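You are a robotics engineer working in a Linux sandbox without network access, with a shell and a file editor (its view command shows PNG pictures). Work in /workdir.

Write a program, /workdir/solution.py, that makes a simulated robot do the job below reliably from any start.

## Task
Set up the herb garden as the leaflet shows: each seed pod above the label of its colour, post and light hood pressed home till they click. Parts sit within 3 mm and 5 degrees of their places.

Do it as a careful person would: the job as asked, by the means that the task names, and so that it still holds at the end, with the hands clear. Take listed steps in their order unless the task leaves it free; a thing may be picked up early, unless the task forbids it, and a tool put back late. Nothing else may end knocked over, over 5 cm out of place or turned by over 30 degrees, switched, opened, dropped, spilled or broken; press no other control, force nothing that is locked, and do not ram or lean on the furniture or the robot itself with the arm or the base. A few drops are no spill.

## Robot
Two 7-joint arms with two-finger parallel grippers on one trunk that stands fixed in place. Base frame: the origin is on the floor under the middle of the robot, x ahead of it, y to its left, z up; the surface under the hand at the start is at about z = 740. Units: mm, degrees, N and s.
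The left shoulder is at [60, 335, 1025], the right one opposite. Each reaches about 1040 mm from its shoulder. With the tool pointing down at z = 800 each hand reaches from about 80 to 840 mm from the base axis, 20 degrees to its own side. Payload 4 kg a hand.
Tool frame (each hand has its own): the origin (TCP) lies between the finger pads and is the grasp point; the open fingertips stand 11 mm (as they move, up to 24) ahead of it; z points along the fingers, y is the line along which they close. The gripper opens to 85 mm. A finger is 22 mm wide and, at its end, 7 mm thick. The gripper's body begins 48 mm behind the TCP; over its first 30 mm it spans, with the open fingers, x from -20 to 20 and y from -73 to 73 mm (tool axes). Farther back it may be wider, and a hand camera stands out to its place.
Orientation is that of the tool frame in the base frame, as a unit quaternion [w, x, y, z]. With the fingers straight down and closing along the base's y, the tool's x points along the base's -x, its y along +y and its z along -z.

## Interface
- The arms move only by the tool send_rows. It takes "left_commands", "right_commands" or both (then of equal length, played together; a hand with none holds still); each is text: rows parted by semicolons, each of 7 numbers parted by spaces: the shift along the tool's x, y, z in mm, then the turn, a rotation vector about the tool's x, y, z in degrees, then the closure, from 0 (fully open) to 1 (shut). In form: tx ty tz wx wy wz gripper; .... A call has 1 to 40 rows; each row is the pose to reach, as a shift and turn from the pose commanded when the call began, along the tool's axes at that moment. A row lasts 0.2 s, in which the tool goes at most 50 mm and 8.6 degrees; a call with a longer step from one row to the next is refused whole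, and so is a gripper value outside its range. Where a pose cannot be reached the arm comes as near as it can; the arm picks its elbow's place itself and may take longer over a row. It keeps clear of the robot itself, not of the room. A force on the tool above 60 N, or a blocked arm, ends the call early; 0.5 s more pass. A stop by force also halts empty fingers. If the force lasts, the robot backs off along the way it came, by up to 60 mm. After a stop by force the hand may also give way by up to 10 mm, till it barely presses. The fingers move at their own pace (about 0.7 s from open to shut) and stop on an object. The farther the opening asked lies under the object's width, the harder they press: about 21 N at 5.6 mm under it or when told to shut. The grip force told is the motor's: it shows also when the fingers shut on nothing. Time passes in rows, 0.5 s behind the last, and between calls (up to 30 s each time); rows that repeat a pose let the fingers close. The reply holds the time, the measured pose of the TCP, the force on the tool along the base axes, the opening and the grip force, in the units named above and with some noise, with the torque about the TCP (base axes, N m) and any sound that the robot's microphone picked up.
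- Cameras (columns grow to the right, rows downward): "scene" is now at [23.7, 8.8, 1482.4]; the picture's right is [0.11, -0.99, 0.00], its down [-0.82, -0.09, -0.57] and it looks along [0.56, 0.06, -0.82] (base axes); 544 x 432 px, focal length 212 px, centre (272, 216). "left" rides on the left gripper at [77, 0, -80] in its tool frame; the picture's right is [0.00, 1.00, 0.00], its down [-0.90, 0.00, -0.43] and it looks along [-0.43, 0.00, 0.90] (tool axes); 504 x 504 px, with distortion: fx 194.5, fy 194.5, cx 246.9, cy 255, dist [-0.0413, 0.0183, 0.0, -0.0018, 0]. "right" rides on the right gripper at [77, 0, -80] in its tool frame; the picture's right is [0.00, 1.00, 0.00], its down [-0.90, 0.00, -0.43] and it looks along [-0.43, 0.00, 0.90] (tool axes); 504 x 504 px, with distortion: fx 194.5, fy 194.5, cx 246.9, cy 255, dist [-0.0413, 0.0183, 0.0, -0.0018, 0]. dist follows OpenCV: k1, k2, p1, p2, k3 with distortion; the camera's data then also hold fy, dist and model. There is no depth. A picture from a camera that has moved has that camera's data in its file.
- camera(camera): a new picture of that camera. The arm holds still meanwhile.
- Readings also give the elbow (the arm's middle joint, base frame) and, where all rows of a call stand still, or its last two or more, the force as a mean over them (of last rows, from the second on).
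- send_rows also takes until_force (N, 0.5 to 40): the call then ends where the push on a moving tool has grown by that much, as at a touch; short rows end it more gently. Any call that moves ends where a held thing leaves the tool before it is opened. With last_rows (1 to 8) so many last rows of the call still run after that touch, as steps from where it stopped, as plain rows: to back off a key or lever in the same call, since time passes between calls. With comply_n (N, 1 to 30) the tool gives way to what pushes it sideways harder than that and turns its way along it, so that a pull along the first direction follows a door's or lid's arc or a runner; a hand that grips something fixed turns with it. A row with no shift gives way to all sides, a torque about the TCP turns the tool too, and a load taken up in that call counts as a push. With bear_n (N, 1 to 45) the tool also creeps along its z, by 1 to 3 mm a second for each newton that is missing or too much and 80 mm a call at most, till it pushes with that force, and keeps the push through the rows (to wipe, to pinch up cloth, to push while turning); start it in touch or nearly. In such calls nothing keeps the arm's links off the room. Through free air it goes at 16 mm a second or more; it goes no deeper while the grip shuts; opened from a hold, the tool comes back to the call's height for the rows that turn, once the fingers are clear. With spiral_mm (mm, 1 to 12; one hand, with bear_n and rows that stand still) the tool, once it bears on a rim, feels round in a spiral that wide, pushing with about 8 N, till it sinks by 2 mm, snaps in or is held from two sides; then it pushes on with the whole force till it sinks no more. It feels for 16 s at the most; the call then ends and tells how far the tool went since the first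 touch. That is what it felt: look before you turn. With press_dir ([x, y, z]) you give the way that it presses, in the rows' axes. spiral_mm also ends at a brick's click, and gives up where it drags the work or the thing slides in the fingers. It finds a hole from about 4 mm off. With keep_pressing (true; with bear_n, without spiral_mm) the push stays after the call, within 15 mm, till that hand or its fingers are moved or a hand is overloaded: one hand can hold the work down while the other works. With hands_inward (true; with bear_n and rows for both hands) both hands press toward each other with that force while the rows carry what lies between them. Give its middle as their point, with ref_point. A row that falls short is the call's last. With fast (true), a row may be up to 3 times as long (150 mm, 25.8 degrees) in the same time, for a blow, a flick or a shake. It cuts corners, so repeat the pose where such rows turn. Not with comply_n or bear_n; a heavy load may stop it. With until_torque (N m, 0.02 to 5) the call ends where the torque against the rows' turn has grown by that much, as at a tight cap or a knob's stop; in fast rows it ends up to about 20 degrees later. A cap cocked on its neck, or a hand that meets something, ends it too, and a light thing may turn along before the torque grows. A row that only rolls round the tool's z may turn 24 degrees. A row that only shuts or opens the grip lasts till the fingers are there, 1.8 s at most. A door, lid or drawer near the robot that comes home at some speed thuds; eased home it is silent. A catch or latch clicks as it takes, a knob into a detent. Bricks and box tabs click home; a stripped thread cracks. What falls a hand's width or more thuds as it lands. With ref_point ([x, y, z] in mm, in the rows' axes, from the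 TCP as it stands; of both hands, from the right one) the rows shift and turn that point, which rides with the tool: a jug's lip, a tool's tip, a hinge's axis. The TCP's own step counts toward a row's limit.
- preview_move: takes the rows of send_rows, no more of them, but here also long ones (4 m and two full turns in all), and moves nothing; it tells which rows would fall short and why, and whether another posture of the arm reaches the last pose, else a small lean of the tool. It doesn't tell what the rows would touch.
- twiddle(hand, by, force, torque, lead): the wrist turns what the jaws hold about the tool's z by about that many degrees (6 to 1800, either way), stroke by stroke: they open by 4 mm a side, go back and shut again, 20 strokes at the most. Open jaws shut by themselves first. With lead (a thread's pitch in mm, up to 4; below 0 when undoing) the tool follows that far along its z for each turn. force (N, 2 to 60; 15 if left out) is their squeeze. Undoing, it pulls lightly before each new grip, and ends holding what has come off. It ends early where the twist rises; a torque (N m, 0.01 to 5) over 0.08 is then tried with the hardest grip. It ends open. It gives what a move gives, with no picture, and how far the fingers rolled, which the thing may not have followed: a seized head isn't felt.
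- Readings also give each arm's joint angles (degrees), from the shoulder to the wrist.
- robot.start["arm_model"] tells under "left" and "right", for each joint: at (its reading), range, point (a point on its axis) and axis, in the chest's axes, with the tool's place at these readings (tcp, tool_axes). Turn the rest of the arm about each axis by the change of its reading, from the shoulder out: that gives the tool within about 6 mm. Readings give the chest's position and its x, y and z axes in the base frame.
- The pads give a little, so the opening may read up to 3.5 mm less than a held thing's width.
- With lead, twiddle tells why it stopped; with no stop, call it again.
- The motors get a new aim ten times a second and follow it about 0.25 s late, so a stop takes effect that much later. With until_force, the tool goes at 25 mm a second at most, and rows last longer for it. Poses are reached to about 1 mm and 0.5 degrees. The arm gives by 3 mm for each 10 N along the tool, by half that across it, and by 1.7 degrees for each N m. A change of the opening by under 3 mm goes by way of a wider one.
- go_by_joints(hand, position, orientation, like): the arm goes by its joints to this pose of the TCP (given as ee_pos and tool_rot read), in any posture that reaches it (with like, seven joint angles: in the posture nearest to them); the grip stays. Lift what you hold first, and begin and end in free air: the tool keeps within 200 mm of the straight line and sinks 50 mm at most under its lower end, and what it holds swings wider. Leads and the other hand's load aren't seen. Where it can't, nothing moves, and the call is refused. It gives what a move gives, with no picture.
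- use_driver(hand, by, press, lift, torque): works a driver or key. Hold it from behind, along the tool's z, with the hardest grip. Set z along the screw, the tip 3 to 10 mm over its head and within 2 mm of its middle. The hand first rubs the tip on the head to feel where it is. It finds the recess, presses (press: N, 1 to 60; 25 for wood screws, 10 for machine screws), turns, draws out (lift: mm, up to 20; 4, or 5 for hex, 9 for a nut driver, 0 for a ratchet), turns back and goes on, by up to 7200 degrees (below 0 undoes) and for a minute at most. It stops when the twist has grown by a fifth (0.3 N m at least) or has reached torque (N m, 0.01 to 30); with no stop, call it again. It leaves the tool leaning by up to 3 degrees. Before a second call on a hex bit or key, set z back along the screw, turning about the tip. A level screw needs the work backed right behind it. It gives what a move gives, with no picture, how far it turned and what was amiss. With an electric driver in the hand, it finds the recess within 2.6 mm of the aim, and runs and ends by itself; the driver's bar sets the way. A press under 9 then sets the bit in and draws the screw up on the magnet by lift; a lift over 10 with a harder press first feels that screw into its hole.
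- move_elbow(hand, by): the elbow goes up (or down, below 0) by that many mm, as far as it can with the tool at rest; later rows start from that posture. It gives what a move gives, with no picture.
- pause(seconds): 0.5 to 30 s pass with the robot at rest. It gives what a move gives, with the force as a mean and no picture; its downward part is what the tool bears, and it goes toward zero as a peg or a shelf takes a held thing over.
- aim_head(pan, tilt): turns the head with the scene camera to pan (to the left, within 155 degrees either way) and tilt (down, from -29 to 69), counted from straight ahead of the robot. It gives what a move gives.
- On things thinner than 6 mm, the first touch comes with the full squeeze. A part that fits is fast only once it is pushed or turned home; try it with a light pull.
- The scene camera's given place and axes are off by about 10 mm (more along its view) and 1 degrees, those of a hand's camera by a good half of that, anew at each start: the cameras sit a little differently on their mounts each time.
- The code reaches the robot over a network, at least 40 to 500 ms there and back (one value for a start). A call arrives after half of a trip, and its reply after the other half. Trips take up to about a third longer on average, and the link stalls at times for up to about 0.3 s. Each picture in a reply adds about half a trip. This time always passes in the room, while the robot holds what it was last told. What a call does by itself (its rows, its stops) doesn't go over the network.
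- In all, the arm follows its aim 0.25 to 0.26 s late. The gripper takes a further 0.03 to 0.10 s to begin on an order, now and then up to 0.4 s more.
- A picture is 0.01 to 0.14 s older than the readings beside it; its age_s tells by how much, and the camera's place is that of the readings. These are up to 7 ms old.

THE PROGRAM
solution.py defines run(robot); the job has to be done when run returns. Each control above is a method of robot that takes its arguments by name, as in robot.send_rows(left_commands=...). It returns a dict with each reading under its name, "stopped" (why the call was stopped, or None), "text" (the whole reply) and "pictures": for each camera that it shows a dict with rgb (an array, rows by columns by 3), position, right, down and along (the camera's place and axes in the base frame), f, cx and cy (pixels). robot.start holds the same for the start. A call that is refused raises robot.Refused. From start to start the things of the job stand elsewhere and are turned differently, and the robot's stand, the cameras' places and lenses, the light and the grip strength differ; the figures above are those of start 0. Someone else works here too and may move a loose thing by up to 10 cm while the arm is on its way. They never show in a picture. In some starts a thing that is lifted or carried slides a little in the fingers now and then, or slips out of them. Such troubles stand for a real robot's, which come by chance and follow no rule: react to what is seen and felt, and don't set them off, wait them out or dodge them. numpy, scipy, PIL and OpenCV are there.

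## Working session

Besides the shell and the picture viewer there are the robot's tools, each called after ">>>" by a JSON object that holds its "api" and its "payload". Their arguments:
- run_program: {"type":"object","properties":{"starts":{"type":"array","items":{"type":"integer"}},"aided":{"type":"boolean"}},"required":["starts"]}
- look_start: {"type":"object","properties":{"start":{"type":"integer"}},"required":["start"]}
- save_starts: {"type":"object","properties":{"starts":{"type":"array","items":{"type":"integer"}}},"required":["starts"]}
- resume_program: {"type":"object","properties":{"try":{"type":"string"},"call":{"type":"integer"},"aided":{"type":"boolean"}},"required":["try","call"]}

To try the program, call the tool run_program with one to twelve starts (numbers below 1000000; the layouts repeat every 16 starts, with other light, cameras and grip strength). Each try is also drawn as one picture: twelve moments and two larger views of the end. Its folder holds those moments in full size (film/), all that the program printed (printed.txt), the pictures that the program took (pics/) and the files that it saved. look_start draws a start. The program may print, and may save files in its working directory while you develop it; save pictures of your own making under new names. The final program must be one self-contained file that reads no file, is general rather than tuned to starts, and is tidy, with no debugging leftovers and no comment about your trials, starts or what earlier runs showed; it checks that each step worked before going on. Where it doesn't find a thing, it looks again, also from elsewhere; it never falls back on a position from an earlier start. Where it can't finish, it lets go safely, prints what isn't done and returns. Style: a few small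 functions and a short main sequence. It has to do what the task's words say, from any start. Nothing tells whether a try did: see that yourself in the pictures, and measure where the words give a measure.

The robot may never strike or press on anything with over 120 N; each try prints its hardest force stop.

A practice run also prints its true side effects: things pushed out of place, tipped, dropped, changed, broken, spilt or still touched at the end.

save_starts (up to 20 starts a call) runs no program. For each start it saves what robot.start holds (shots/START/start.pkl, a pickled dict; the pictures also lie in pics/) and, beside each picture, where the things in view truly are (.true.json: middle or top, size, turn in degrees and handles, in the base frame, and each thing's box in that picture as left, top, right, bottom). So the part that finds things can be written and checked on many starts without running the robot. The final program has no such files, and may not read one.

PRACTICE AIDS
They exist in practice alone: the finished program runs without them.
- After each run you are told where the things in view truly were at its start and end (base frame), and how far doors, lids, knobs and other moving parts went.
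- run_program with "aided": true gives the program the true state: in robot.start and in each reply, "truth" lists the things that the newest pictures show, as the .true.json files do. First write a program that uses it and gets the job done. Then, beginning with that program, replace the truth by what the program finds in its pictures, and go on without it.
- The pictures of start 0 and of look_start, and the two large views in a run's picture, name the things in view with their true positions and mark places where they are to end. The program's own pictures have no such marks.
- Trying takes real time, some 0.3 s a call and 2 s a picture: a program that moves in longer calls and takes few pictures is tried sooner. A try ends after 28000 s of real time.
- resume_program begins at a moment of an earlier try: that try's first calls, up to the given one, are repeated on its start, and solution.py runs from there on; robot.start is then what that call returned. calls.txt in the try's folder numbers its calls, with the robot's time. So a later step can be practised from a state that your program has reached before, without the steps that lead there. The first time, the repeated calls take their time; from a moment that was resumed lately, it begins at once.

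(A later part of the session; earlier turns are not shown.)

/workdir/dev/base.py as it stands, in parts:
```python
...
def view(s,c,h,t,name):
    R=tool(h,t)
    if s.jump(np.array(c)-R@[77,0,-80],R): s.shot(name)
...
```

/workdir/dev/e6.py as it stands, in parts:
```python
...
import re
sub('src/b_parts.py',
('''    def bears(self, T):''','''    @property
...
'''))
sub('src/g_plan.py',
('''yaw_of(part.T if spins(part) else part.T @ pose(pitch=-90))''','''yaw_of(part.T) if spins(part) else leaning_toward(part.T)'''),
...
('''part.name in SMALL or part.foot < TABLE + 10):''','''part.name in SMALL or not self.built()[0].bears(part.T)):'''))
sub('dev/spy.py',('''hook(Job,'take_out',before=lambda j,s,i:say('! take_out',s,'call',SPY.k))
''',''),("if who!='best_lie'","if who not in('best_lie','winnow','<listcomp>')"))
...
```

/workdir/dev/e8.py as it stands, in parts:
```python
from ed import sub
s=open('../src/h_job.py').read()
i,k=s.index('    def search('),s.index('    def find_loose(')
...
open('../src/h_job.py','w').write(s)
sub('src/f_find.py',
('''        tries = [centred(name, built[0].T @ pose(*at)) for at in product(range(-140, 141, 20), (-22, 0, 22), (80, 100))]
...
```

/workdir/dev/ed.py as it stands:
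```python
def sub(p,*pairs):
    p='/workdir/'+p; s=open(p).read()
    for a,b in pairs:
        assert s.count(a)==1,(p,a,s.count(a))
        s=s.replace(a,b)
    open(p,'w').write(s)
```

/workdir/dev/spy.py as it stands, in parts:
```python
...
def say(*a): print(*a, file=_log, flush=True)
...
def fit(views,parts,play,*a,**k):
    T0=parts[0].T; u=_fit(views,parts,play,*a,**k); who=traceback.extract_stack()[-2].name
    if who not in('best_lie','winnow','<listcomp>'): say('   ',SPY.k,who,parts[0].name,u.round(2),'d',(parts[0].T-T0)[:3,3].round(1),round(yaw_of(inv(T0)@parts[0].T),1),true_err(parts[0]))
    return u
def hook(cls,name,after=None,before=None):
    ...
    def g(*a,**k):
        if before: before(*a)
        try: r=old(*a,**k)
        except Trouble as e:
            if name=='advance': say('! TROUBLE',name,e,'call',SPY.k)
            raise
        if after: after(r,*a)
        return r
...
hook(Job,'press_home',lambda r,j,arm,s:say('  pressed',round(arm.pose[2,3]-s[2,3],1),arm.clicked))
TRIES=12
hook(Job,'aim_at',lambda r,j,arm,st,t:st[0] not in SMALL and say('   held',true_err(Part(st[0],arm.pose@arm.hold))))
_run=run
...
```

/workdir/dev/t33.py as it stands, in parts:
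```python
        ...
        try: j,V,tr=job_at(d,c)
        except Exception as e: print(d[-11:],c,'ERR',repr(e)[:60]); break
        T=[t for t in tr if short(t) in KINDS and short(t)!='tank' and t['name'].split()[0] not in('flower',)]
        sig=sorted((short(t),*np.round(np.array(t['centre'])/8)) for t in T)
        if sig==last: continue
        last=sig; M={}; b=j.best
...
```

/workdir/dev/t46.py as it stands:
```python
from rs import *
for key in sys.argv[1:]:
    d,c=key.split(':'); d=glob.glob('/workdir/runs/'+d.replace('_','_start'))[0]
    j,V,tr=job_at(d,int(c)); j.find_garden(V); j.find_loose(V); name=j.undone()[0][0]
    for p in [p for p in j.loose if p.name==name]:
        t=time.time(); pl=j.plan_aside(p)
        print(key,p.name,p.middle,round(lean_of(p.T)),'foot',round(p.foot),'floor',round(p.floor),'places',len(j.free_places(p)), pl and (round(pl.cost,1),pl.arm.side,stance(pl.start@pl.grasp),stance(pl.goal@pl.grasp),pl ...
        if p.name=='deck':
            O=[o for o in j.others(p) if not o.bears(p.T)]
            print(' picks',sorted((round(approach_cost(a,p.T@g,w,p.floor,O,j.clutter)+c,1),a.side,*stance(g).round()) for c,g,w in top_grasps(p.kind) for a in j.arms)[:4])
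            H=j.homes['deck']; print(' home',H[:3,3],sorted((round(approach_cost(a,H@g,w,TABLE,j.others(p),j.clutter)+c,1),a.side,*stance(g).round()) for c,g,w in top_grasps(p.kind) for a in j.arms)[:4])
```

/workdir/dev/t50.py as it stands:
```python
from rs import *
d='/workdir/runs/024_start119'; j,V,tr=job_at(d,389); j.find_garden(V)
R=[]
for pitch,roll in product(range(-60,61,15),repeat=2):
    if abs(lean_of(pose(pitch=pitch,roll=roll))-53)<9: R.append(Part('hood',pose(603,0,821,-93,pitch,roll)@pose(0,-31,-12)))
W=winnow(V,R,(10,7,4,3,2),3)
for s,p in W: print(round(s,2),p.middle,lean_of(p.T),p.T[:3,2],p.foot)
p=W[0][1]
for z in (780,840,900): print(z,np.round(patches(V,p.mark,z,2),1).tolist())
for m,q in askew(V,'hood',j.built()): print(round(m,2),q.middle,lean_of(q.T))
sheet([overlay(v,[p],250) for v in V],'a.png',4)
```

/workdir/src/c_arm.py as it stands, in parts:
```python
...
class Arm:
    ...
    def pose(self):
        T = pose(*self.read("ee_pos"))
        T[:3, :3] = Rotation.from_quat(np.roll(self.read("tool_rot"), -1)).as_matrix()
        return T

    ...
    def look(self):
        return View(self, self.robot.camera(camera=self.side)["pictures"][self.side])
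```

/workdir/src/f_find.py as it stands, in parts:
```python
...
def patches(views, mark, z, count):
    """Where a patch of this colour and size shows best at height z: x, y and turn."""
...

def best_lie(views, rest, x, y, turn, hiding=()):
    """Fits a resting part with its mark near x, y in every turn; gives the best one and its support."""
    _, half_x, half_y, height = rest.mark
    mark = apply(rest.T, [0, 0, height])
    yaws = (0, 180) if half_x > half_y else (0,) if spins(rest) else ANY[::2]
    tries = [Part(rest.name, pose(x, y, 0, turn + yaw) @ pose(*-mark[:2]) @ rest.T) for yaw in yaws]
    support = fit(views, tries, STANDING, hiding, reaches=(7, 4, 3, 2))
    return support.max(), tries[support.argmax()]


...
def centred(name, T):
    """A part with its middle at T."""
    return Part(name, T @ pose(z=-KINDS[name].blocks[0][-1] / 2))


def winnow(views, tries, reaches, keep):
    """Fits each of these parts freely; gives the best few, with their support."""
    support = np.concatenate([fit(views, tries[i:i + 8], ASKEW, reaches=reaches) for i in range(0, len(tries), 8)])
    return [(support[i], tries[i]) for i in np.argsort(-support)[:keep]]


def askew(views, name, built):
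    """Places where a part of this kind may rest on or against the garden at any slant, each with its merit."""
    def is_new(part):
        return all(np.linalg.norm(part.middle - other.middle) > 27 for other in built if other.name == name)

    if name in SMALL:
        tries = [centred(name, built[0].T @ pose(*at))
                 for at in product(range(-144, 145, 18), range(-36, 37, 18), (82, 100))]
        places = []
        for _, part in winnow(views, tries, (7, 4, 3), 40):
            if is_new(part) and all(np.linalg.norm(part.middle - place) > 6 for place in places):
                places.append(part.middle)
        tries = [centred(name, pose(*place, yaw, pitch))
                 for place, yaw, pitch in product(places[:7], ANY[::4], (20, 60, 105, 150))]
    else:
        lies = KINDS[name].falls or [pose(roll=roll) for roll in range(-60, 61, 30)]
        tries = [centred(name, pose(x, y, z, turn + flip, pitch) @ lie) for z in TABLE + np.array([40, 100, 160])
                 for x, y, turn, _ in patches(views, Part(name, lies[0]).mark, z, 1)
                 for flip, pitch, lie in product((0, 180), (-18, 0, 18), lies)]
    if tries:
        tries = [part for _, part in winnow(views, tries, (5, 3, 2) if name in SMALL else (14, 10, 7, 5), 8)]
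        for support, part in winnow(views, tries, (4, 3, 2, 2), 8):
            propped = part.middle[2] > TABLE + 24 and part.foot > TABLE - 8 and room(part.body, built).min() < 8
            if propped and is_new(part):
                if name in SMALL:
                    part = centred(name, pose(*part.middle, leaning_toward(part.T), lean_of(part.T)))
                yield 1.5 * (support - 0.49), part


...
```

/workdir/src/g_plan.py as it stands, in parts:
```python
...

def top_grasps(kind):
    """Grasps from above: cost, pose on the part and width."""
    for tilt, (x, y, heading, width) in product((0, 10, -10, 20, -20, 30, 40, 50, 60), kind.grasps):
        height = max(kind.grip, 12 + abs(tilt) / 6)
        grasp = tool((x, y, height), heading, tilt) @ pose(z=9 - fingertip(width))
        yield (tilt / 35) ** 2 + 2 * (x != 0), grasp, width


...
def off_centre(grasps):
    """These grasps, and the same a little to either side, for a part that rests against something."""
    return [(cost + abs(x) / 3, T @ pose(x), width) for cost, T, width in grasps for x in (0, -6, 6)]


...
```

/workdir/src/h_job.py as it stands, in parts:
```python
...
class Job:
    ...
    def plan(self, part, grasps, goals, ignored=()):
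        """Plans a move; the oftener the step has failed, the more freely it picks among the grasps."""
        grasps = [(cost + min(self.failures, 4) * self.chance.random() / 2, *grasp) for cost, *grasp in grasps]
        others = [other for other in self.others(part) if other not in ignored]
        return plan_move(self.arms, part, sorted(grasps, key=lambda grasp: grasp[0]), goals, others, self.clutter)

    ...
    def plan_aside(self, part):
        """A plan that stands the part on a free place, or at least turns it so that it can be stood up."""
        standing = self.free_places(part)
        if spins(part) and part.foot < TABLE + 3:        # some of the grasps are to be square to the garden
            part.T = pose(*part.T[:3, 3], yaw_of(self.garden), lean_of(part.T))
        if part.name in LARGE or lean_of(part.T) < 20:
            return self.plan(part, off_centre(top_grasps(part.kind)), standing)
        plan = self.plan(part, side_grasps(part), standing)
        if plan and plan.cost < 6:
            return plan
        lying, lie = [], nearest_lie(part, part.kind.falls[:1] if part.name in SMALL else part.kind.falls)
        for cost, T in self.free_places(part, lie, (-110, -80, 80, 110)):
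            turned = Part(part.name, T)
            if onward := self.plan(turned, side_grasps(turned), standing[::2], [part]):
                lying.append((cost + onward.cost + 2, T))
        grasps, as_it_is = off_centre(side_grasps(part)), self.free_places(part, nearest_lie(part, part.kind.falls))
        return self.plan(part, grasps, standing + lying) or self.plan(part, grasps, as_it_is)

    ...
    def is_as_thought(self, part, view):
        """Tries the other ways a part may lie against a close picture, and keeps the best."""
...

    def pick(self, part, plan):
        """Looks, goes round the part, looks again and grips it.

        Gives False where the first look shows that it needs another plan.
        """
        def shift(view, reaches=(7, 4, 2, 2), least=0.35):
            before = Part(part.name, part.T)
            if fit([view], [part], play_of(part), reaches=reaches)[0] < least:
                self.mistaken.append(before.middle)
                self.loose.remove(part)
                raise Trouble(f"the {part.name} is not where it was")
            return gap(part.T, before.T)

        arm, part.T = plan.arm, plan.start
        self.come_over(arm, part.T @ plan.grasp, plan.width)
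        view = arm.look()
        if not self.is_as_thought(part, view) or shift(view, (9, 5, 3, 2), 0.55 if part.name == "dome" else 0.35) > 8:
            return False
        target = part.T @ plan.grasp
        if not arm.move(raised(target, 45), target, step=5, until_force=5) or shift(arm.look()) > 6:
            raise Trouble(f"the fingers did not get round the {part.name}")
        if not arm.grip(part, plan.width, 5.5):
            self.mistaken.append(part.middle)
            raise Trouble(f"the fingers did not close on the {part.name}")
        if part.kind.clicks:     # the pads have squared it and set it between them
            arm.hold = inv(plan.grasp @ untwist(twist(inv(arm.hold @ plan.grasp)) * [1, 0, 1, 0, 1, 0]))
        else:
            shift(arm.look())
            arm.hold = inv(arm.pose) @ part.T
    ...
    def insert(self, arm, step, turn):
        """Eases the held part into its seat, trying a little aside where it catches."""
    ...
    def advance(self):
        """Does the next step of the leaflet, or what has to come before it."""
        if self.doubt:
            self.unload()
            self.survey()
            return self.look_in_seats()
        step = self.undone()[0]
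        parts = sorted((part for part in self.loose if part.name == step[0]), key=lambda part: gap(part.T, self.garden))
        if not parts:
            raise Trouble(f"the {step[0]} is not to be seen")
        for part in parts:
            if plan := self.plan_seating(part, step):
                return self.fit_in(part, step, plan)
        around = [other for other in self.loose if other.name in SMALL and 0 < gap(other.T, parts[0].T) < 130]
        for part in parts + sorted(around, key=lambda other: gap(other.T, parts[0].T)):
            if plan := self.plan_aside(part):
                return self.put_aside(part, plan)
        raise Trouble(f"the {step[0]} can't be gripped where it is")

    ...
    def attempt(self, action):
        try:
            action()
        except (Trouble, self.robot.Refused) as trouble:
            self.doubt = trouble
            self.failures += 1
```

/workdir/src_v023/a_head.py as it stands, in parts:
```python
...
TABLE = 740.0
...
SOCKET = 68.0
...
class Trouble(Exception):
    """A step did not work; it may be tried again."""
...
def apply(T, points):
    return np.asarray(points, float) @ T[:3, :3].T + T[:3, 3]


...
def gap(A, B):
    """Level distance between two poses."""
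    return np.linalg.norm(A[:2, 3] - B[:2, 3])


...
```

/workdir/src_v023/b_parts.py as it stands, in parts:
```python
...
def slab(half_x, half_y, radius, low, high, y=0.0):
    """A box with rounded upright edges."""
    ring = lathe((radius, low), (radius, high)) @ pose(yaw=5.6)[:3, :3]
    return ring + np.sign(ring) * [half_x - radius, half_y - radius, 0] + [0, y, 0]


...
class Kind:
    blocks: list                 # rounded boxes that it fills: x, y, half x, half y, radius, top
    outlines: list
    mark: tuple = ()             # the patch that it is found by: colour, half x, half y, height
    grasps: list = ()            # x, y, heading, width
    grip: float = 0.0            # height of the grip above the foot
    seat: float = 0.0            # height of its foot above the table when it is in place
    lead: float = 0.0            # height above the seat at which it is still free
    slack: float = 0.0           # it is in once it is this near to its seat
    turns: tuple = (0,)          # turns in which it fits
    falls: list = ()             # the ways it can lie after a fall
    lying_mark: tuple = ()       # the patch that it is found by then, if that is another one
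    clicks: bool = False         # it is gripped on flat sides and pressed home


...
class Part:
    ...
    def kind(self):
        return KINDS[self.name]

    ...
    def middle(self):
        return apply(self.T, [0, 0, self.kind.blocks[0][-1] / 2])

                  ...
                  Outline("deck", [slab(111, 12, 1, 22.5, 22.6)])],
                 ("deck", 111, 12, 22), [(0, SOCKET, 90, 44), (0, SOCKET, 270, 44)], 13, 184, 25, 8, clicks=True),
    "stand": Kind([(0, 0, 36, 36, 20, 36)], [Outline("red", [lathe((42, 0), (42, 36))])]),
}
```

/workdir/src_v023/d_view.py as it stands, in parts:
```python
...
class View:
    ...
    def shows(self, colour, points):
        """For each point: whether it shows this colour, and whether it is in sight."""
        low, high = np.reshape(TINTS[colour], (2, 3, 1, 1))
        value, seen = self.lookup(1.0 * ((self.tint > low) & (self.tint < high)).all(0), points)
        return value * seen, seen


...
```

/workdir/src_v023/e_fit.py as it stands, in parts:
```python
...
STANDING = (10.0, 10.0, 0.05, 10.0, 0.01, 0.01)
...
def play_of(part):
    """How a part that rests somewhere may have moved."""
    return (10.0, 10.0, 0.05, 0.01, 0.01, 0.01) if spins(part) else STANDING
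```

View /workdir/dev/a.png

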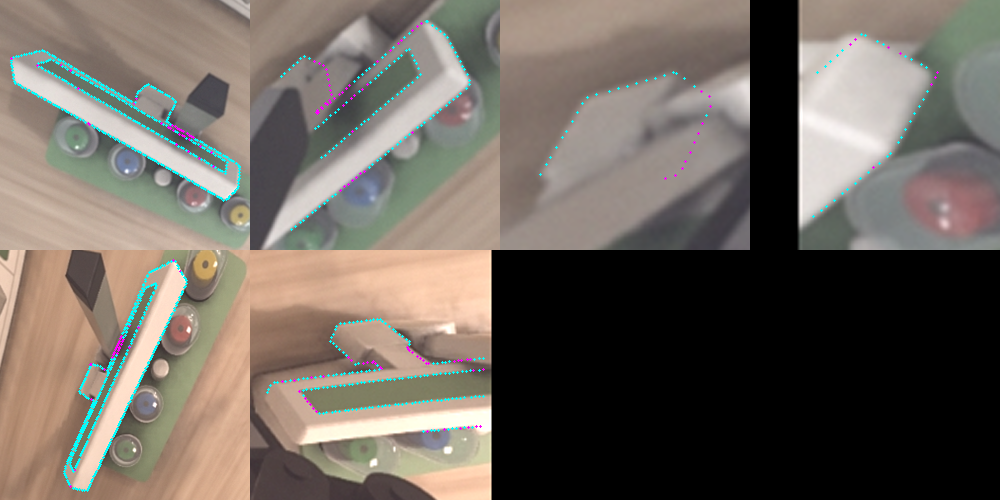

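```bash
cd /workdir; cat > /tmp/e1.py <<'EOF'
import sys; sys.path.insert(0,'/workdir/dev')
from ed import sub
sub('src/h_job.py',
('''        def shift(view, reaches=(7, 4, 2, 2), least=0.35):
            before = Part(part.name, part.T)
            if fit([view], [part], play_of(part), reaches=reaches)[0] < least:
                self.mistaken.append(before.middle)
                self.loose.remove(part)
                raise Trouble(f"the {part.name} is not where it was")
            return gap(part.T, before.T)

        arm, part.T = plan.arm, plan.start
''','''        arm, part.T = plan.arm, plan.start
'''),
('''        if not self.is_as_thought(part, view) or shift(view, (9, 5, 3, 2), 0.55 if part.name == "dome" else 0.35) > 8:
''','''        least = 0.55 if part.name == "dome" else 0.35
        if not self.is_as_thought(part, view) or self.follow(part, view, least, (9, 5, 3, 2)) > 8:
'''),
('''until_force=5) or shift(arm.look()) > 6:''','''until_force=5) or self.follow(part, arm.look()) > 6:'''),
('''            shift(arm.look())
''','''            self.follow(part, arm.look(), 0)
'''),
('''    def pick(self, part, plan):
''','''    def follow(self, part, view, least=0.35, reaches=(7, 4, 2, 2)):
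        """Measures a loose part in a close picture; gives how far it is from where it was thought to be."""
        seen = Part(part.name, part.T)
        hiding = [apply(self.garden, slab(150, 50, 11, 70, 74))] if part.middle[2] < TABLE + 30 else []
        support = fit([view], [seen], play_of(part), hiding, reaches=reaches)[0]
        if support < least:
            self.mistaken.append(part.middle)
            self.loose.remove(part)
            raise Trouble(f"the {part.name} is not where it was")
        shift, part.T = gap(part.T, seen.T), seen.T if support > 0.3 else part.T
        return shift

    def pick(self, part, plan):
'''),
('''        if not parts:
            raise Trouble(f"the {step[0]} is not to be seen")
''','''        if not parts:
            self.mistaken.clear()
            raise Trouble(f"the {step[0]} is not to be seen")
'''),
('''            return self.plan(part, off_centre(top_grasps(part.kind)), standing)
''','''            return self.plan(part, off_centre(top_grasps(part.kind, part.kind.handles)), standing)
'''),
)
sub('src/g_plan.py',
('def top_grasps(kind):','def top_grasps(kind, further=()):'),
('40, 50, 60), kind.grasps)','40, 50, 60), [*kind.grasps, *further])'))
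sub('src/b_parts.py',
('''    clicks: bool = False ''','''    handles: list = ()           # further grasps that will do for putting it aside
    clicks: bool = False '''),
('''(0, SOCKET, 270, 44)], 13, 184, 25, 8, clicks=True),''','''(0, SOCKET, 270, 44)], 13, 184, 25, 8,
                 lying_mark=("white", 130, 22, 11),
                 handles=[(x, 0, heading, 50) for x in (-42, 42, -75, 75) for heading in (0, 180)], clicks=True),'''))
sub('src/f_find.py',
('''def best_lie(''','''def right_way_round(views, part):
    """1, or less for a post whose dark cap is not to be seen at its top end."""
    if part.name != "post":
        return 1
    hits, seen = np.sum([view.shows("dark", apply(part.T, [[0, 0, 161]])) for view in views], axis=(0, 2))
    return min(0.7 + 0.5 * hits / max(seen, 1), 1)


def best_lie('''),
('''    support = fit(views, tries, STANDING, hiding, reaches=(7, 4, 3, 2))
''','''    support = fit(views, tries, STANDING, hiding, reaches=(7, 4, 3, 2))
    support *= [right_way_round(views, part) for part in tries]
'''),
('''    return [(support[i], tries[i]) for i''','''    support *= [right_way_round(views, part) for part in tries]
    return [(support[i], tries[i]) for i'''),
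('''        tries = [centred(name, pose(x, y, z, turn + flip, pitch) @ lie) for z in TABLE + np.array([40, 100, 160])
                 for x, y, turn, _ in patches(views, Part(name, lies[0]).mark, z, 1)
''','''        marks = {Part(name, lie).mark for lie in lies}
        tries = [centred(name, pose(x, y, z, turn + flip, pitch) @ lie)
                 for mark, z in product(sorted(marks), TABLE + np.array([40, 100, 160]))
                 for x, y, turn, _ in patches(views, mark, z, 1)
'''))
sub('dev/spy.py',("if who not in('best_lie'","if who not in('best_lie','find_loose','calibrate'"))
EOF
python3 /tmp/e1.py; cd dev; (python3 rs.py 024_127 348 post; python3 t46.py 024_122:499 ) & (python3 t50.py | tail -8 | head -4;  python3 t46.py 024_119:389 023_119:607); wait; grep ^survey ../runs/024_start122/log.txt | cut -c8-11 | xargs
```

```text
840 [[568.0, -16.0, 87.0, 0.4], [568.0, 8.0, 87.0, 0.4]]
900 [[880.0, -272.0, 75.0, 0.3], [580.0, -4.0, 84.0, 0.3]]
-0.2 [512.6 -68.2 818.2] 65.18217911480887
-0.24 [513.5 -81.8 814.4] 51.15878892485036
   post 0.49 [ 532.3 -229.3  749. ] 89
   post 0.49 [ 536.5 -233.7  749. ] 89
   post 0.48 [ 537.1 -235.7  750.4] 89
   post 0.48 [ 534.4 -232.4  750.4] 90
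   post 0.22 [803.7 -20.2 750.4] 90
46 [('post', [538.0, -233.0, 749.0], -52.0, 90)]
024_122:499 hood [464.9 191.1 811.6] 34 foot 742 floor 814 places 390 (np.float64(8.4), 'left', array([-74.5,  27.6]), array([-42.1,   0. ]), array([595.1, 431.2, 740. ]), 0) 2
20 ( 87 ( 133 168 238 499 524 549 574 599 624
```

```bash
cd /workdir; cat > /tmp/e1.py <<'EOF'
import sys; sys.path.insert(0,'/workdir/dev')
from ed import sub
sub('src/b_parts.py',('''                 lying_mark=("white", 130, 22, 11),
''',''))
sub('src/f_find.py',
('''        marks = {Part(name, lie).mark for lie in lies}
        tries = [centred(name, pose(x, y, z, turn + flip, pitch) @ lie)
                 for mark, z in product(sorted(marks), TABLE + np.array([40, 100, 160]))
                 for x, y, turn, _ in patches(views, mark, z, 1)
''','''        tries = [centred(name, pose(x, y, z, turn + flip, pitch) @ lie) for z in TABLE + np.array([40, 100, 160])
                 for x, y, turn, _ in patches(views, Part(name, lies[0]).mark, z, 1)
'''))
sub('src/h_job.py',('''        except (Trouble, self.robot.Refused) as trouble:
''','''        except (Trouble, self.robot.Refused, ValueError, IndexError, cv2.error) as trouble:
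'''))
sub('dev/spy.py',('''        except Trouble as e:
            if name=='advance': say('! TROUBLE',name,e,'call',SPY.k)
''','''        except Exception as e:
            if name=='advance': say('! TROUBLE',name,e if isinstance(e,Trouble) else 'BUG '+traceback.format_exc()[-600:].replace('\\n',' / '),'call',SPY.k)
'''),('TRIES=12\n',''))
EOF
python3 /tmp/e1.py; sh build.sh dev
```

```text
1385 solution.py
```

>>> {"api": "run_program", "payload": {"starts": [128,129,130,131,132,133,134,135,136,137,138,139], "aided": true}}

```text
start 128: the program ran to its end; ended at 709 s after 337 calls; force stops 0; side effects: none; picture: runs/025_start128/film.png
truly, at the start (base frame, mm): herb garden tank middle [566.0, 18.0, 775.0], turned -83.0 degrees; planting deck middle [723.0, 0.0, 755.0], turned -90.0 degrees; net pot middle [606.0, 248.0, 759.0], turned 130.0 degrees; green seed pod middle [716.0, 293.0, 763.0], turned -85.0 degrees; sprouting dome middle [366.0, -112.0, 758.0], turned 14.0 degrees; net pot middle [358.0, 116.0, 759.0], turned 19.0 degrees; blue seed pod middle [757.0, 237.0, 763.0], turned -105.0 degrees; sprouting dome middle [594.0, -346.0, 758.0], turned -40.0 degrees; net pot middle [411.0, 230.0, 759.0], turned -99.0 degrees; red seed pod middle [661.0, 321.0, 763.0], turned 111.0 degrees; sprouting dome middle [445.0, -265.0, 758.0], turned 16.0 degrees; net pot middle [432.0, 62.0, 759.0], turned -163.0 degrees; yellow seed pod middle [486.0, 230.0, 763.0], turned -112.0 degrees; sprouting dome middle [818.0, -247.0, 758.0], turned -49.0 degrees; lamp post middle [662.0, -238.0, 831.0], turned -112.0 degrees; grow light hood middle [623.0, 449.0, 752.0], turned 16.0 degrees
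truly, at the end (base frame, mm): herb garden tank middle [568.0, 18.0, 775.0], turned -83.0 degrees; planting deck middle [550.0, 16.0, 819.0], turned -83.0 degrees; net pot middle [556.0, -31.0, 806.0], turned 115.0 degrees; green seed pod middle [537.0, 127.0, 814.0], turned -109.0 degrees; sprouting dome middle [536.0, 128.0, 836.0], turned 18.0 degrees; net pot middle [545.0, 62.0, 806.0], turned 12.0 degrees; blue seed pod middle [545.0, 62.0, 814.0], turned -124.0 degrees; sprouting dome middle [555.0, -31.0, 836.0], turned 1.0 degrees; net pot middle [564.0, -96.0, 806.0], turned -119.0 degrees; red seed pod middle [557.0, -30.0, 814.0], turned 87.0 degrees; sprouting dome middle [544.0, 61.0, 836.0], turned 35.0 degrees; net pot middle [537.0, 127.0, 806.0], turned -172.0 degrees; yellow seed pod middle [565.0, -95.0, 814.0], turned -102.0 degrees; sprouting dome middle [564.0, -95.0, 836.0], turned 1.0 degrees; lamp post middle [618.0, 24.0, 855.0], turned -83.0 degrees; grow light hood middle [581.0, 19.0, 936.0], turned -83.0 degrees

start 129: the program ran to its end; ended at 571 s after 270 calls; force stops 0; side effects: none; picture: runs/025_start129/film.png
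truly, at the start (base frame, mm): herb garden tank middle [466.0, 40.0, 775.0], turned -1.0 degrees; planting deck middle [773.0, 50.0, 755.0], turned -90.0 degrees; net pot middle [837.0, 417.0, 759.0], turned -178.0 degrees; green seed pod middle [952.0, 389.0, 763.0], turned 78.0 degrees; sprouting dome middle [616.0, -78.0, 758.0], turned 171.0 degrees; net pot middle [640.0, 274.0, 759.0], turned 63.0 degrees; blue seed pod middle [589.0, 156.0, 763.0], turned -5.0 degrees; sprouting dome middle [399.0, -220.0, 758.0], turned -71.0 degrees; net pot middle [487.0, 258.0, 759.0], turned 88.0 degrees; red seed pod middle [741.0, 326.0, 763.0], turned 162.0 degrees; sprouting dome middle [515.0, -77.0, 758.0], turned -151.0 degrees; net pot middle [660.0, 378.0, 759.0], turned -80.0 degrees; yellow seed pod middle [661.0, 132.0, 763.0], turned -11.0 degrees; sprouting dome middle [567.0, -237.0, 758.0], turned 153.0 degrees; lamp post middle [689.0, -159.0, 831.0], turned -82.0 degrees; grow light hood middle [655.0, 491.0, 752.0], turned 5.0 degrees
truly, at the end (base frame, mm): herb garden tank middle [466.0, 41.0, 775.0], turned 0.0 degrees; planting deck middle [466.0, 24.0, 819.0], turned 180.0 degrees; green seed pod middle [353.0, 24.0, 814.0], turned -72.0 degrees; net pot middle [353.0, 24.0, 806.0], turned 70.0 degrees; sprouting dome middle [354.0, 25.0, 836.0], turned -93.0 degrees; lamp post middle [466.0, 91.0, 855.0], turned 0.0 degrees; grow light hood middle [466.0, 54.0, 936.0], turned 0.0 degrees; pan support middle [618.0, -435.0, 765.0], turned 80.0 degrees; large burner crown middle [583.0, -565.0, 750.0], turned -55.0 degrees

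start 130: the program ran to its end; ended at 542 s after 271 calls; force stops 0; side effects: none; picture: runs/025_start130/film.png
truly, at the start (base frame, mm): herb garden tank middle [403.0, -12.0, 775.0], turned -20.0 degrees; planting deck middle [723.0, 0.0, 755.0], turned -90.0 degrees; net pot middle [562.0, 155.0, 759.0], turned -65.0 degrees; green seed pod middle [622.0, 206.0, 763.0], turned -109.0 degrees; sprouting dome middle [719.0, -354.0, 758.0], turned 119.0 degrees; net pot middle [777.0, 296.0, 759.0], turned 70.0 degrees; blue seed pod middle [698.0, 212.0, 763.0], turned 135.0 degrees; sprouting dome middle [518.0, -171.0, 758.0], turned 11.0 degrees; net pot middle [415.0, 146.0, 759.0], turned -177.0 degrees; red seed pod middle [696.0, 267.0, 763.0], turned 74.0 degrees; sprouting dome middle [482.0, -287.0, 758.0], turned -50.0 degrees; net pot middle [579.0, 277.0, 759.0], turned -62.0 degrees; yellow seed pod middle [362.0, 266.0, 763.0], turned -53.0 degrees; sprouting dome middle [601.0, -300.0, 758.0], turned -72.0 degrees; lamp post middle [696.0, -203.0, 831.0], turned -97.0 degrees; grow light hood middle [562.0, 496.0, 752.0], turned 37.0 degrees
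truly, at the end (base frame, mm): herb garden tank middle [403.0, -14.0, 775.0], turned -20.0 degrees; planting deck middle [398.0, -31.0, 819.0], turned -20.0 degrees; net pot middle [353.0, -15.0, 806.0], turned -78.0 degrees; green seed pod middle [292.0, 9.0, 814.0], turned -116.0 degrees; sprouting dome middle [501.0, -69.0, 836.0], turned 142.0 degrees; net pot middle [502.0, -70.0, 806.0], turned 69.0 degrees; blue seed pod middle [353.0, -15.0, 814.0], turned 142.0 degrees; sprouting dome middle [292.0, 9.0, 836.0], turned 50.0 degrees; net pot middle [292.0, 8.0, 806.0], turned 176.0 degrees; red seed pod middle [442.0, -48.0, 814.0], turned 51.0 degrees; sprouting dome middle [353.0, -16.0, 836.0], turned -42.0 degrees; net pot middle [441.0, -47.0, 806.0], turned -80.0 degrees; yellow seed pod middle [501.0, -70.0, 814.0], turned -46.0 degrees; sprouting dome middle [441.0, -48.0, 836.0], turned -71.0 degrees; lamp post middle [421.0, 33.0, 855.0], turned -21.0 degrees; grow light hood middle [408.0, -2.0, 936.0], turned -21.0 degrees

start 131: the program ran to its end; ended at 641 s after 271 calls; force stops 0; side effects: none; picture: runs/025_start131/film.png
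truly, at the start (base frame, mm): herb garden tank middle [416.0, 145.0, 775.0], turned 6.0 degrees; planting deck middle [661.0, -3.0, 755.0], turned -97.0 degrees; net pot middle [584.0, 363.0, 759.0], turned 156.0 degrees; green seed pod middle [744.0, 303.0, 763.0], turned 42.0 degrees; sprouting dome middle [774.0, -214.0, 758.0], turned -25.0 degrees; net pot middle [367.0, 352.0, 759.0], turned 152.0 degrees; blue seed pod middle [822.0, 355.0, 763.0], turned -115.0 degrees; sprouting dome middle [571.0, -201.0, 758.0], turned 172.0 degrees; net pot middle [429.0, 280.0, 759.0], turned 59.0 degrees; red seed pod middle [734.0, 413.0, 763.0], turned -104.0 degrees; sprouting dome middle [533.0, 0.0, 758.0], turned 132.0 degrees; net pot middle [733.0, 226.0, 759.0], turned 159.0 degrees; yellow seed pod middle [556.0, 426.0, 763.0], turned 138.0 degrees; sprouting dome middle [500.0, -211.0, 758.0], turned -104.0 degrees; lamp post middle [693.0, -215.0, 831.0], turned -97.0 degrees; grow light hood middle [795.0, 549.0, 752.0], turned -23.0 degrees
truly, at the end (base frame, mm): herb garden tank middle [416.0, 144.0, 775.0], turned 6.0 degrees; planting deck middle [418.0, 125.0, 819.0], turned -174.0 degrees; net pot middle [465.0, 129.0, 806.0], turned 154.0 degrees; green seed pod middle [306.0, 114.0, 814.0], turned -43.0 degrees; sprouting dome middle [529.0, 137.0, 836.0], turned -48.0 degrees; net pot middle [371.0, 120.0, 806.0], turned 144.0 degrees; blue seed pod middle [371.0, 119.0, 814.0], turned 159.0 degrees; sprouting dome middle [464.0, 130.0, 836.0], turned 180.0 degrees; net pot middle [306.0, 113.0, 806.0], turned 65.0 degrees; sprouting dome middle [307.0, 114.0, 836.0], turned 136.0 degrees; net pot middle [529.0, 137.0, 806.0], turned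 168.0 degrees; sprouting dome middle [372.0, 120.0, 836.0], turned -97.0 degrees; lamp post middle [411.0, 193.0, 855.0], turned 5.0 degrees; grow light hood middle [414.0, 156.0, 936.0], turned 6.0 degrees; pan support middle [568.0, -385.0, 765.0], turned 80.0 degrees; large burner crown middle [533.0, -515.0, 750.0], turned -55.0 degrees

start 132: the program ran to its end; ended at 616 s after 315 calls; force stops 0; side effects: none; picture: runs/025_start132/film.png
truly, at the start (base frame, mm): herb garden tank middle [430.0, 30.0, 775.0], turned -68.0 degrees; planting deck middle [718.0, 0.0, 755.0], turned -89.0 degrees; net pot middle [639.0, 251.0, 759.0], turned 27.0 degrees; green seed pod middle [723.0, 258.0, 763.0], turned -142.0 degrees; sprouting dome middle [482.0, -332.0, 758.0], turned 31.0 degrees; net pot middle [841.0, 287.0, 759.0], turned 71.0 degrees; blue seed pod middle [705.0, 310.0, 763.0], turned 53.0 degrees; sprouting dome middle [557.0, -213.0, 758.0], turned -86.0 degrees; net pot middle [520.0, 272.0, 759.0], turned 43.0 degrees; red seed pod middle [618.0, 9.0, 763.0], turned 45.0 degrees; sprouting dome middle [454.0, -207.0, 758.0], turned 143.0 degrees; net pot middle [425.0, 240.0, 759.0], turned 53.0 degrees; yellow seed pod middle [766.0, 348.0, 763.0], turned 71.0 degrees; sprouting dome middle [709.0, -307.0, 758.0], turned -166.0 degrees; lamp post middle [683.0, -222.0, 831.0], turned -113.0 degrees; grow light hood middle [572.0, 466.0, 752.0], turned -32.0 degrees
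truly, at the end (base frame, mm): herb garden tank middle [430.0, 29.0, 775.0], turned -68.0 degrees; planting deck middle [413.0, 22.0, 819.0], turned -68.0 degrees; net pot middle [431.0, -22.0, 806.0], turned 21.0 degrees; green seed pod middle [372.0, 125.0, 814.0], turned -169.0 degrees; sprouting dome middle [431.0, -22.0, 836.0], turned 67.0 degrees; net pot middle [455.0, -81.0, 806.0], turned 31.0 degrees; blue seed pod middle [395.0, 65.0, 814.0], turned 30.0 degrees; sprouting dome middle [396.0, 65.0, 836.0], turned -62.0 degrees; net pot middle [395.0, 65.0, 806.0], turned 36.0 degrees; red seed pod middle [431.0, -22.0, 814.0], turned 41.0 degrees; sprouting dome middle [372.0, 125.0, 836.0], turned 168.0 degrees; net pot middle [372.0, 125.0, 806.0], turned 43.0 degrees; yellow seed pod middle [455.0, -81.0, 814.0], turned 40.0 degrees; sprouting dome middle [455.0, -81.0, 836.0], turned -159.0 degrees; lamp post middle [476.0, 48.0, 855.0], turned -68.0 degrees; grow light hood middle [441.0, 34.0, 936.0], turned -68.0 degrees

start 133: the program ran to its end; ended at 546 s after 268 calls; force stops 0; side effects: none; picture: runs/025_start133/film.png
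truly, at the start (base frame, mm): herb garden tank middle [573.0, -5.0, 775.0], turned -89.0 degrees; planting deck middle [723.0, 0.0, 755.0], turned -90.0 degrees; net pot middle [444.0, 106.0, 759.0], turned 19.0 degrees; green seed pod middle [543.0, 222.0, 763.0], turned 124.0 degrees; sprouting dome middle [408.0, -158.0, 758.0], turned -111.0 degrees; net pot middle [365.0, 208.0, 759.0], turned -3.0 degrees; blue seed pod middle [657.0, 213.0, 763.0], turned -52.0 degrees; sprouting dome middle [798.0, -353.0, 758.0], turned -33.0 degrees; net pot middle [418.0, 35.0, 759.0], turned 61.0 degrees; red seed pod middle [841.0, 251.0, 763.0], turned 109.0 degrees; sprouting dome middle [396.0, -33.0, 758.0], turned -13.0 degrees; net pot middle [719.0, 287.0, 759.0], turned -94.0 degrees; yellow seed pod middle [740.0, 193.0, 763.0], turned 174.0 degrees; sprouting dome middle [467.0, -253.0, 758.0], turned 50.0 degrees; lamp post middle [693.0, -227.0, 831.0], turned -109.0 degrees; grow light hood middle [682.0, 479.0, 752.0], turned 29.0 degrees
truly, at the end (base frame, mm): herb garden tank middle [573.0, -5.0, 775.0], turned -88.0 degrees; planting deck middle [554.0, -6.0, 819.0], turned -88.0 degrees; net pot middle [553.0, 40.0, 806.0], turned -23.0 degrees; green seed pod middle [550.0, 106.0, 814.0], turned 110.0 degrees; sprouting dome middle [553.0, 40.0, 836.0], turned -92.0 degrees; net pot middle [555.0, -54.0, 806.0], turned 0.0 degrees; blue seed pod middle [553.0, 40.0, 814.0], turned -80.0 degrees; sprouting dome middle [557.0, -119.0, 836.0], turned 60.0 degrees; net pot middle [551.0, 105.0, 806.0], turned 76.0 degrees; red seed pod middle [555.0, -54.0, 814.0], turned 46.0 degrees; sprouting dome middle [550.0, 106.0, 836.0], turned -11.0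 degrees; net pot middle [557.0, -118.0, 806.0], turned -113.0 degrees; yellow seed pod middle [557.0, -118.0, 814.0], turned 178.0 degrees; sprouting dome middle [555.0, -54.0, 836.0], turned 70.0 degrees; lamp post middle [622.0, -4.0, 855.0], turned -89.0 degrees; grow light hood middle [585.0, -5.0, 936.0], turned -88.0 degrees

start 134: the program ran to its end; ended at 506 s after 268 calls; force stops 0; side effects: none; picture: runs/025_start134/film.png
truly, at the start (base frame, mm): herb garden tank middle [568.0, -21.0, 775.0], turned -91.0 degrees; planting deck middle [735.0, 79.0, 755.0], turned -90.0 degrees; net pot middle [807.0, 295.0, 759.0], turned -162.0 degrees; green seed pod middle [552.0, 270.0, 763.0], turned 138.0 degrees; sprouting dome middle [814.0, -330.0, 758.0], turned 118.0 degrees; net pot middle [452.0, 149.0, 759.0], turned -82.0 degrees; blue seed pod middle [551.0, 191.0, 763.0], turned 5.0 degrees; sprouting dome middle [451.0, -197.0, 758.0], turned -177.0 degrees; net pot middle [441.0, 43.0, 759.0], turned -149.0 degrees; red seed pod middle [650.0, 224.0, 763.0], turned 16.0 degrees; sprouting dome middle [393.0, -331.0, 758.0], turned 31.0 degrees; net pot middle [611.0, 353.0, 759.0], turned 64.0 degrees; yellow seed pod middle [681.0, 306.0, 763.0], turned 83.0 degrees; sprouting dome middle [429.0, -110.0, 758.0], turned 128.0 degrees; lamp post middle [654.0, -233.0, 831.0], turned -74.0 degrees; grow light hood middle [603.0, 471.0, 752.0], turned 9.0 degrees
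truly, at the end (base frame, mm): herb garden tank middle [567.0, -21.0, 775.0], turned -91.0 degrees; planting deck middle [549.0, -21.0, 819.0], turned -91.0 degrees; net pot middle [547.0, -132.0, 806.0], turned 141.0 degrees; green seed pod middle [551.0, 91.0, 814.0], turned 108.0 degrees; sprouting dome middle [547.0, -133.0, 836.0], turned 160.0 degrees; net pot middle [550.0, 26.0, 806.0], turned -99.0 degrees; blue seed pod middle [549.0, 26.0, 814.0], turned 4.0 degrees; sprouting dome middle [550.0, 26.0, 836.0], turned 179.0 degrees; net pot middle [551.0, 90.0, 806.0], turned -163.0 degrees; red seed pod middle [548.0, -68.0, 814.0], turned -2.0 degrees; sprouting dome middle [547.0, -68.0, 836.0], turned 45.0 degrees; net pot middle [548.0, -68.0, 806.0], turned 51.0 degrees; yellow seed pod middle [547.0, -132.0, 814.0], turned 52.0 degrees; sprouting dome middle [551.0, 90.0, 836.0], turned 96.0 degrees; lamp post middle [617.0, -21.0, 855.0], turned -91.0 degrees; grow light hood middle [580.0, -21.0, 936.0], turned -91.0 degrees

start 135: the program ran to its end; ended at 628 s after 303 calls; force stops 0; side effects: none; picture: runs/025_start135/film.png
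truly, at the start (base frame, mm): herb garden tank middle [566.0, -50.0, 775.0], turned -90.0 degrees; planting deck middle [710.0, -41.0, 755.0], turned -89.0 degrees; net pot middle [449.0, 131.0, 759.0], turned 169.0 degrees; green seed pod middle [667.0, 168.0, 763.0], turned -52.0 degrees; sprouting dome middle [440.0, -179.0, 758.0], turned -130.0 degrees; net pot middle [742.0, 223.0, 759.0], turned -104.0 degrees; blue seed pod middle [665.0, 281.0, 763.0], turned 116.0 degrees; sprouting dome middle [416.0, -43.0, 758.0], turned -171.0 degrees; net pot middle [388.0, 26.0, 759.0], turned 77.0 degrees; red seed pod middle [759.0, 295.0, 763.0], turned -178.0 degrees; sprouting dome middle [649.0, -341.0, 758.0], turned -145.0 degrees; net pot middle [413.0, 226.0, 759.0], turned -125.0 degrees; yellow seed pod middle [565.0, 282.0, 763.0], turned -27.0 degrees; sprouting dome middle [421.0, -308.0, 758.0], turned 2.0 degrees; lamp post middle [779.0, -306.0, 831.0], turned -77.0 degrees; grow light hood middle [637.0, 400.0, 752.0], turned -8.0 degrees
truly, at the end (base frame, mm): herb garden tank middle [566.0, -50.0, 775.0], turned -90.0 degrees; planting deck middle [547.0, -49.0, 819.0], turned -90.0 degrees; net pot middle [548.0, -2.0, 806.0], turned 158.0 degrees; green seed pod middle [547.0, 62.0, 814.0], turned -68.0 degrees; sprouting dome middle [548.0, -2.0, 836.0], turned 170.0 degrees; net pot middle [548.0, -161.0, 806.0], turned 179.0 degrees; blue seed pod middle [547.0, -3.0, 814.0], turned 87.0 degrees; sprouting dome middle [548.0, 62.0, 836.0], turned -153.0 degrees; net pot middle [548.0, 62.0, 806.0], turned 107.0 degrees; red seed pod middle [547.0, -97.0, 814.0], turned 169.0 degrees; sprouting dome middle [548.0, -161.0, 836.0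], turned -114.0 degrees; net pot middle [547.0, -96.0, 806.0], turned -135.0 degrees; yellow seed pod middle [548.0, -162.0, 814.0], turned -47.0 degrees; sprouting dome middle [547.0, -97.0, 836.0], turned 16.0 degrees; lamp post middle [616.0, -49.0, 855.0], turned -90.0 degrees; grow light hood middle [579.0, -50.0, 936.0], turned -89.0 degrees

start 136: the program ran to its end; ended at 718 s after 366 calls; force stops 0; side effects: none; picture: runs/025_start136/film.png
truly, at the start (base frame, mm): herb garden tank middle [512.0, 18.0, 775.0], turned 172.0 degrees; planting deck middle [768.0, -25.0, 755.0], turned -86.0 degrees; net pot middle [531.0, 259.0, 759.0], turned 173.0 degrees; green seed pod middle [725.0, 306.0, 763.0], turned 18.0 degrees; sprouting dome middle [549.0, -364.0, 758.0], turned 135.0 degrees; net pot middle [579.0, 194.0, 759.0], turned 153.0 degrees; blue seed pod middle [796.0, 164.0, 763.0], turned -81.0 degrees; sprouting dome middle [810.0, -274.0, 758.0], turned 2.0 degrees; net pot middle [660.0, 193.0, 759.0], turned -173.0 degrees; red seed pod middle [781.0, 311.0, 763.0], turned -47.0 degrees; sprouting dome middle [508.0, -138.0, 758.0], turned -168.0 degrees; net pot middle [662.0, 325.0, 759.0], turned 83.0 degrees; yellow seed pod middle [424.0, 258.0, 763.0], turned 123.0 degrees; sprouting dome middle [591.0, -180.0, 758.0], turned 48.0 degrees; lamp post middle [684.0, -262.0, 831.0], turned -65.0 degrees; grow light hood middle [685.0, 476.0, 752.0], turned 167.0 degrees
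truly, at the end (base frame, mm): herb garden tank middle [513.0, 17.0, 775.0], turned 171.0 degrees; planting deck middle [516.0, 34.0, 819.0], turned -9.0 degrees; net pot middle [470.0, 41.0, 806.0], turned 163.0 degrees; green seed pod middle [626.0, 17.0, 814.0], turned 10.0 degrees; sprouting dome middle [469.0, 42.0, 836.0], turned 141.0 degrees; net pot middle [627.0, 17.0, 806.0], turned 148.0 degrees; blue seed pod middle [561.0, 28.0, 814.0], turned -47.0 degrees; sprouting dome middle [406.0, 51.0, 836.0], turned 14.0 degrees; net pot middle [562.0, 28.0, 806.0], turned -180.0 degrees; red seed pod middle [470.0, 41.0, 814.0], turned -41.0 degrees; sprouting dome middle [626.0, 18.0, 836.0], turned -149.0 degrees; net pot middle [406.0, 51.0, 806.0], turned -85.0 degrees; yellow seed pod middle [407.0, 51.0, 814.0], turned 111.0 degrees; sprouting dome middle [561.0, 27.0, 836.0], turned 53.0 degrees; lamp post middle [505.0, -33.0, 855.0], turned 172.0 degrees; grow light hood middle [511.0, 4.0, 936.0], turned 171.0 degrees

start 137: the program ran to its end; ended at 535 s after 269 calls; force stops 0; side effects: none; picture: runs/025_start137/film.png
truly, at the start (base frame, mm): herb garden tank middle [566.0, 0.0, 775.0], turned -90.0 degrees; planting deck middle [717.0, 26.0, 755.0], turned 87.0 degrees; net pot middle [741.0, 285.0, 759.0], turned 115.0 degrees; green seed pod middle [544.0, 239.0, 763.0], turned -69.0 degrees; sprouting dome middle [713.0, -203.0, 758.0], turned 148.0 degrees; net pot middle [668.0, 301.0, 759.0], turned -115.0 degrees; blue seed pod middle [802.0, 241.0, 763.0], turned 41.0 degrees; sprouting dome middle [497.0, -260.0, 758.0], turned -29.0 degrees; net pot middle [426.0, 204.0, 759.0], turned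 100.0 degrees; red seed pod middle [400.0, 273.0, 763.0], turned -79.0 degrees; sprouting dome middle [359.0, -17.0, 758.0], turned 128.0 degrees; net pot middle [386.0, 368.0, 759.0], turned 16.0 degrees; yellow seed pod middle [659.0, 230.0, 763.0], turned -163.0 degrees; sprouting dome middle [686.0, -317.0, 758.0], turned -143.0 degrees; lamp post middle [579.0, -313.0, 831.0], turned -89.0 degrees; grow light hood middle [643.0, 446.0, 752.0], turned -20.0 degrees
truly, at the end (base frame, mm): herb garden tank middle [567.0, 0.0, 775.0], turned -90.0 degrees; planting deck middle [549.0, 0.0, 819.0], turned 90.0 degrees; net pot middle [549.0, -47.0, 806.0], turned 102.0 degrees; green seed pod middle [550.0, 112.0, 814.0], turned -87.0 degrees; sprouting dome middle [548.0, 46.0, 836.0], turned 144.0 degrees; net pot middle [549.0, 47.0, 806.0], turned -127.0 degrees; blue seed pod middle [549.0, 47.0, 814.0], turned -1.0 degrees; sprouting dome middle [548.0, -47.0, 836.0], turned 16.0 degrees; net pot middle [549.0, 112.0, 806.0], turned 105.0 degrees; red seed pod middle [549.0, -47.0, 814.0], turned -107.0 degrees; sprouting dome middle [549.0, 112.0, 836.0], turned 129.0 degrees; net pot middle [550.0, -112.0, 806.0], turned 43.0 degrees; yellow seed pod middle [550.0, -111.0, 814.0], turned 168.0 degrees; sprouting dome middle [549.0, -112.0, 836.0], turned -110.0 degrees; lamp post middle [617.0, 0.0, 855.0], turned -90.0 degrees; grow light hood middle [579.0, 0.0, 936.0], turned -90.0 degrees

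start 138: the program ran to its end; ended at 659 s after 299 calls; force stops 0; side effects: none; picture: runs/025_start138/film.png
truly, at the start (base frame, mm): herb garden tank middle [486.0, 14.0, 775.0], turned -132.0 degrees; planting deck middle [711.0, 10.0, 755.0], turned -91.0 degrees; net pot middle [509.0, 252.0, 759.0], turned 101.0 degrees; green seed pod middle [649.0, 210.0, 763.0], turned 26.0 degrees; sprouting dome middle [718.0, -305.0, 758.0], turned 60.0 degrees; net pot middle [359.0, 276.0, 759.0], turned -38.0 degrees; blue seed pod middle [386.0, 212.0, 763.0], turned 44.0 degrees; sprouting dome middle [564.0, -249.0, 758.0], turned -72.0 degrees; net pot middle [725.0, 224.0, 759.0], turned -176.0 degrees; red seed pod middle [665.0, 279.0, 763.0], turned -164.0 degrees; sprouting dome middle [452.0, -227.0, 758.0], turned 126.0 degrees; net pot middle [572.0, 210.0, 759.0], turned 167.0 degrees; yellow seed pod middle [805.0, 358.0, 763.0], turned -174.0 degrees; sprouting dome middle [568.0, -365.0, 758.0], turned 14.0 degrees; lamp post middle [686.0, -215.0, 831.0], turned -66.0 degrees; grow light hood middle [571.0, 452.0, 752.0], turned 48.0 degrees
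truly, at the end (base frame, mm): herb garden tank middle [488.0, 14.0, 775.0], turned -132.0 degrees; planting deck middle [475.0, 26.0, 819.0], turned -132.0 degrees; net pot middle [507.0, 61.0, 806.0], turned 116.0 degrees; green seed pod middle [549.0, 109.0, 814.0], turned 47.0 degrees; sprouting dome middle [400.0, -57.0, 836.0], turned 49.0 degrees; net pot middle [443.0, -8.0, 806.0], turned -37.0 degrees; blue seed pod middle [507.0, 61.0, 814.0], turned 63.0 degrees; sprouting dome middle [506.0, 61.0, 836.0], turned -73.0 degrees; net pot middle [401.0, -58.0, 806.0], turned 153.0 degrees; red seed pod middle [443.0, -9.0, 814.0], turned -148.0 degrees; sprouting dome middle [549.0, 109.0, 836.0], turned 96.0 degrees; net pot middle [549.0, 109.0, 806.0], turned -159.0 degrees; yellow seed pod middle [400.0, -58.0, 814.0], turned 100.0 degrees; sprouting dome middle [443.0, -9.0, 836.0], turned 37.0 degrees; lamp post middle [525.0, -19.0, 855.0], turned -132.0 degrees; grow light hood middle [497.0, 5.0, 936.0], turned -132.0 degrees

start 139: the program ran to its end; ended at 665 s after 305 calls; force stops 0; side effects: none; picture: runs/025_start139/film.png
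truly, at the start (base frame, mm): herb garden tank middle [625.0, 34.0, 775.0], turned -89.0 degrees; planting deck middle [765.0, 26.0, 755.0], turned -89.0 degrees; net pot middle [446.0, 174.0, 759.0], turned -94.0 degrees; green seed pod middle [869.0, 387.0, 763.0], turned 136.0 degrees; sprouting dome middle [688.0, -218.0, 758.0], turned 102.0 degrees; net pot middle [617.0, 339.0, 759.0], turned -66.0 degrees; blue seed pod middle [771.0, 351.0, 763.0], turned -90.0 degrees; sprouting dome middle [480.0, -120.0, 758.0], turned -41.0 degrees; net pot middle [769.0, 291.0, 759.0], turned 87.0 degrees; red seed pod middle [397.0, 396.0, 763.0], turned 34.0 degrees; sprouting dome middle [465.0, 1.0, 758.0], turned 134.0 degrees; net pot middle [461.0, 80.0, 759.0], turned 109.0 degrees; yellow seed pod middle [504.0, 305.0, 763.0], turned -106.0 degrees; sprouting dome middle [392.0, -259.0, 758.0], turned 102.0 degrees; lamp post middle [770.0, -245.0, 831.0], turned -69.0 degrees; grow light hood middle [558.0, 543.0, 752.0], turned -14.0 degrees
truly, at the end (base frame, mm): herb garden tank middle [625.0, 36.0, 775.0], turned -89.0 degrees; planting deck middle [606.0, 37.0, 819.0], turned -89.0 degrees; net pot middle [606.0, 83.0, 806.0], turned -105.0 degrees; green seed pod middle [605.0, 148.0, 814.0], turned 88.0 degrees; sprouting dome middle [607.0, -11.0, 836.0], turned 60.0 degrees; net pot middle [607.0, -75.0, 806.0], turned -106.0 degrees; blue seed pod middle [605.0, 83.0, 814.0], turned -137.0 degrees; sprouting dome middle [605.0, 84.0, 836.0], turned -65.0 degrees; net pot middle [606.0, -10.0, 806.0], turned 46.0 degrees; red seed pod middle [606.0, -11.0, 814.0], turned 64.0 degrees; sprouting dome middle [605.0, 149.0, 836.0], turned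 131.0 degrees; net pot middle [605.0, 148.0, 806.0], turned 124.0 degrees; yellow seed pod middle [608.0, -76.0, 814.0], turned -93.0 degrees; sprouting dome middle [608.0, -75.0, 836.0], turned 116.0 degrees; lamp post middle [675.0, 37.0, 855.0], turned -90.0 degrees; grow light hood middle [637.0, 36.0, 936.0], turned -89.0 degrees
```

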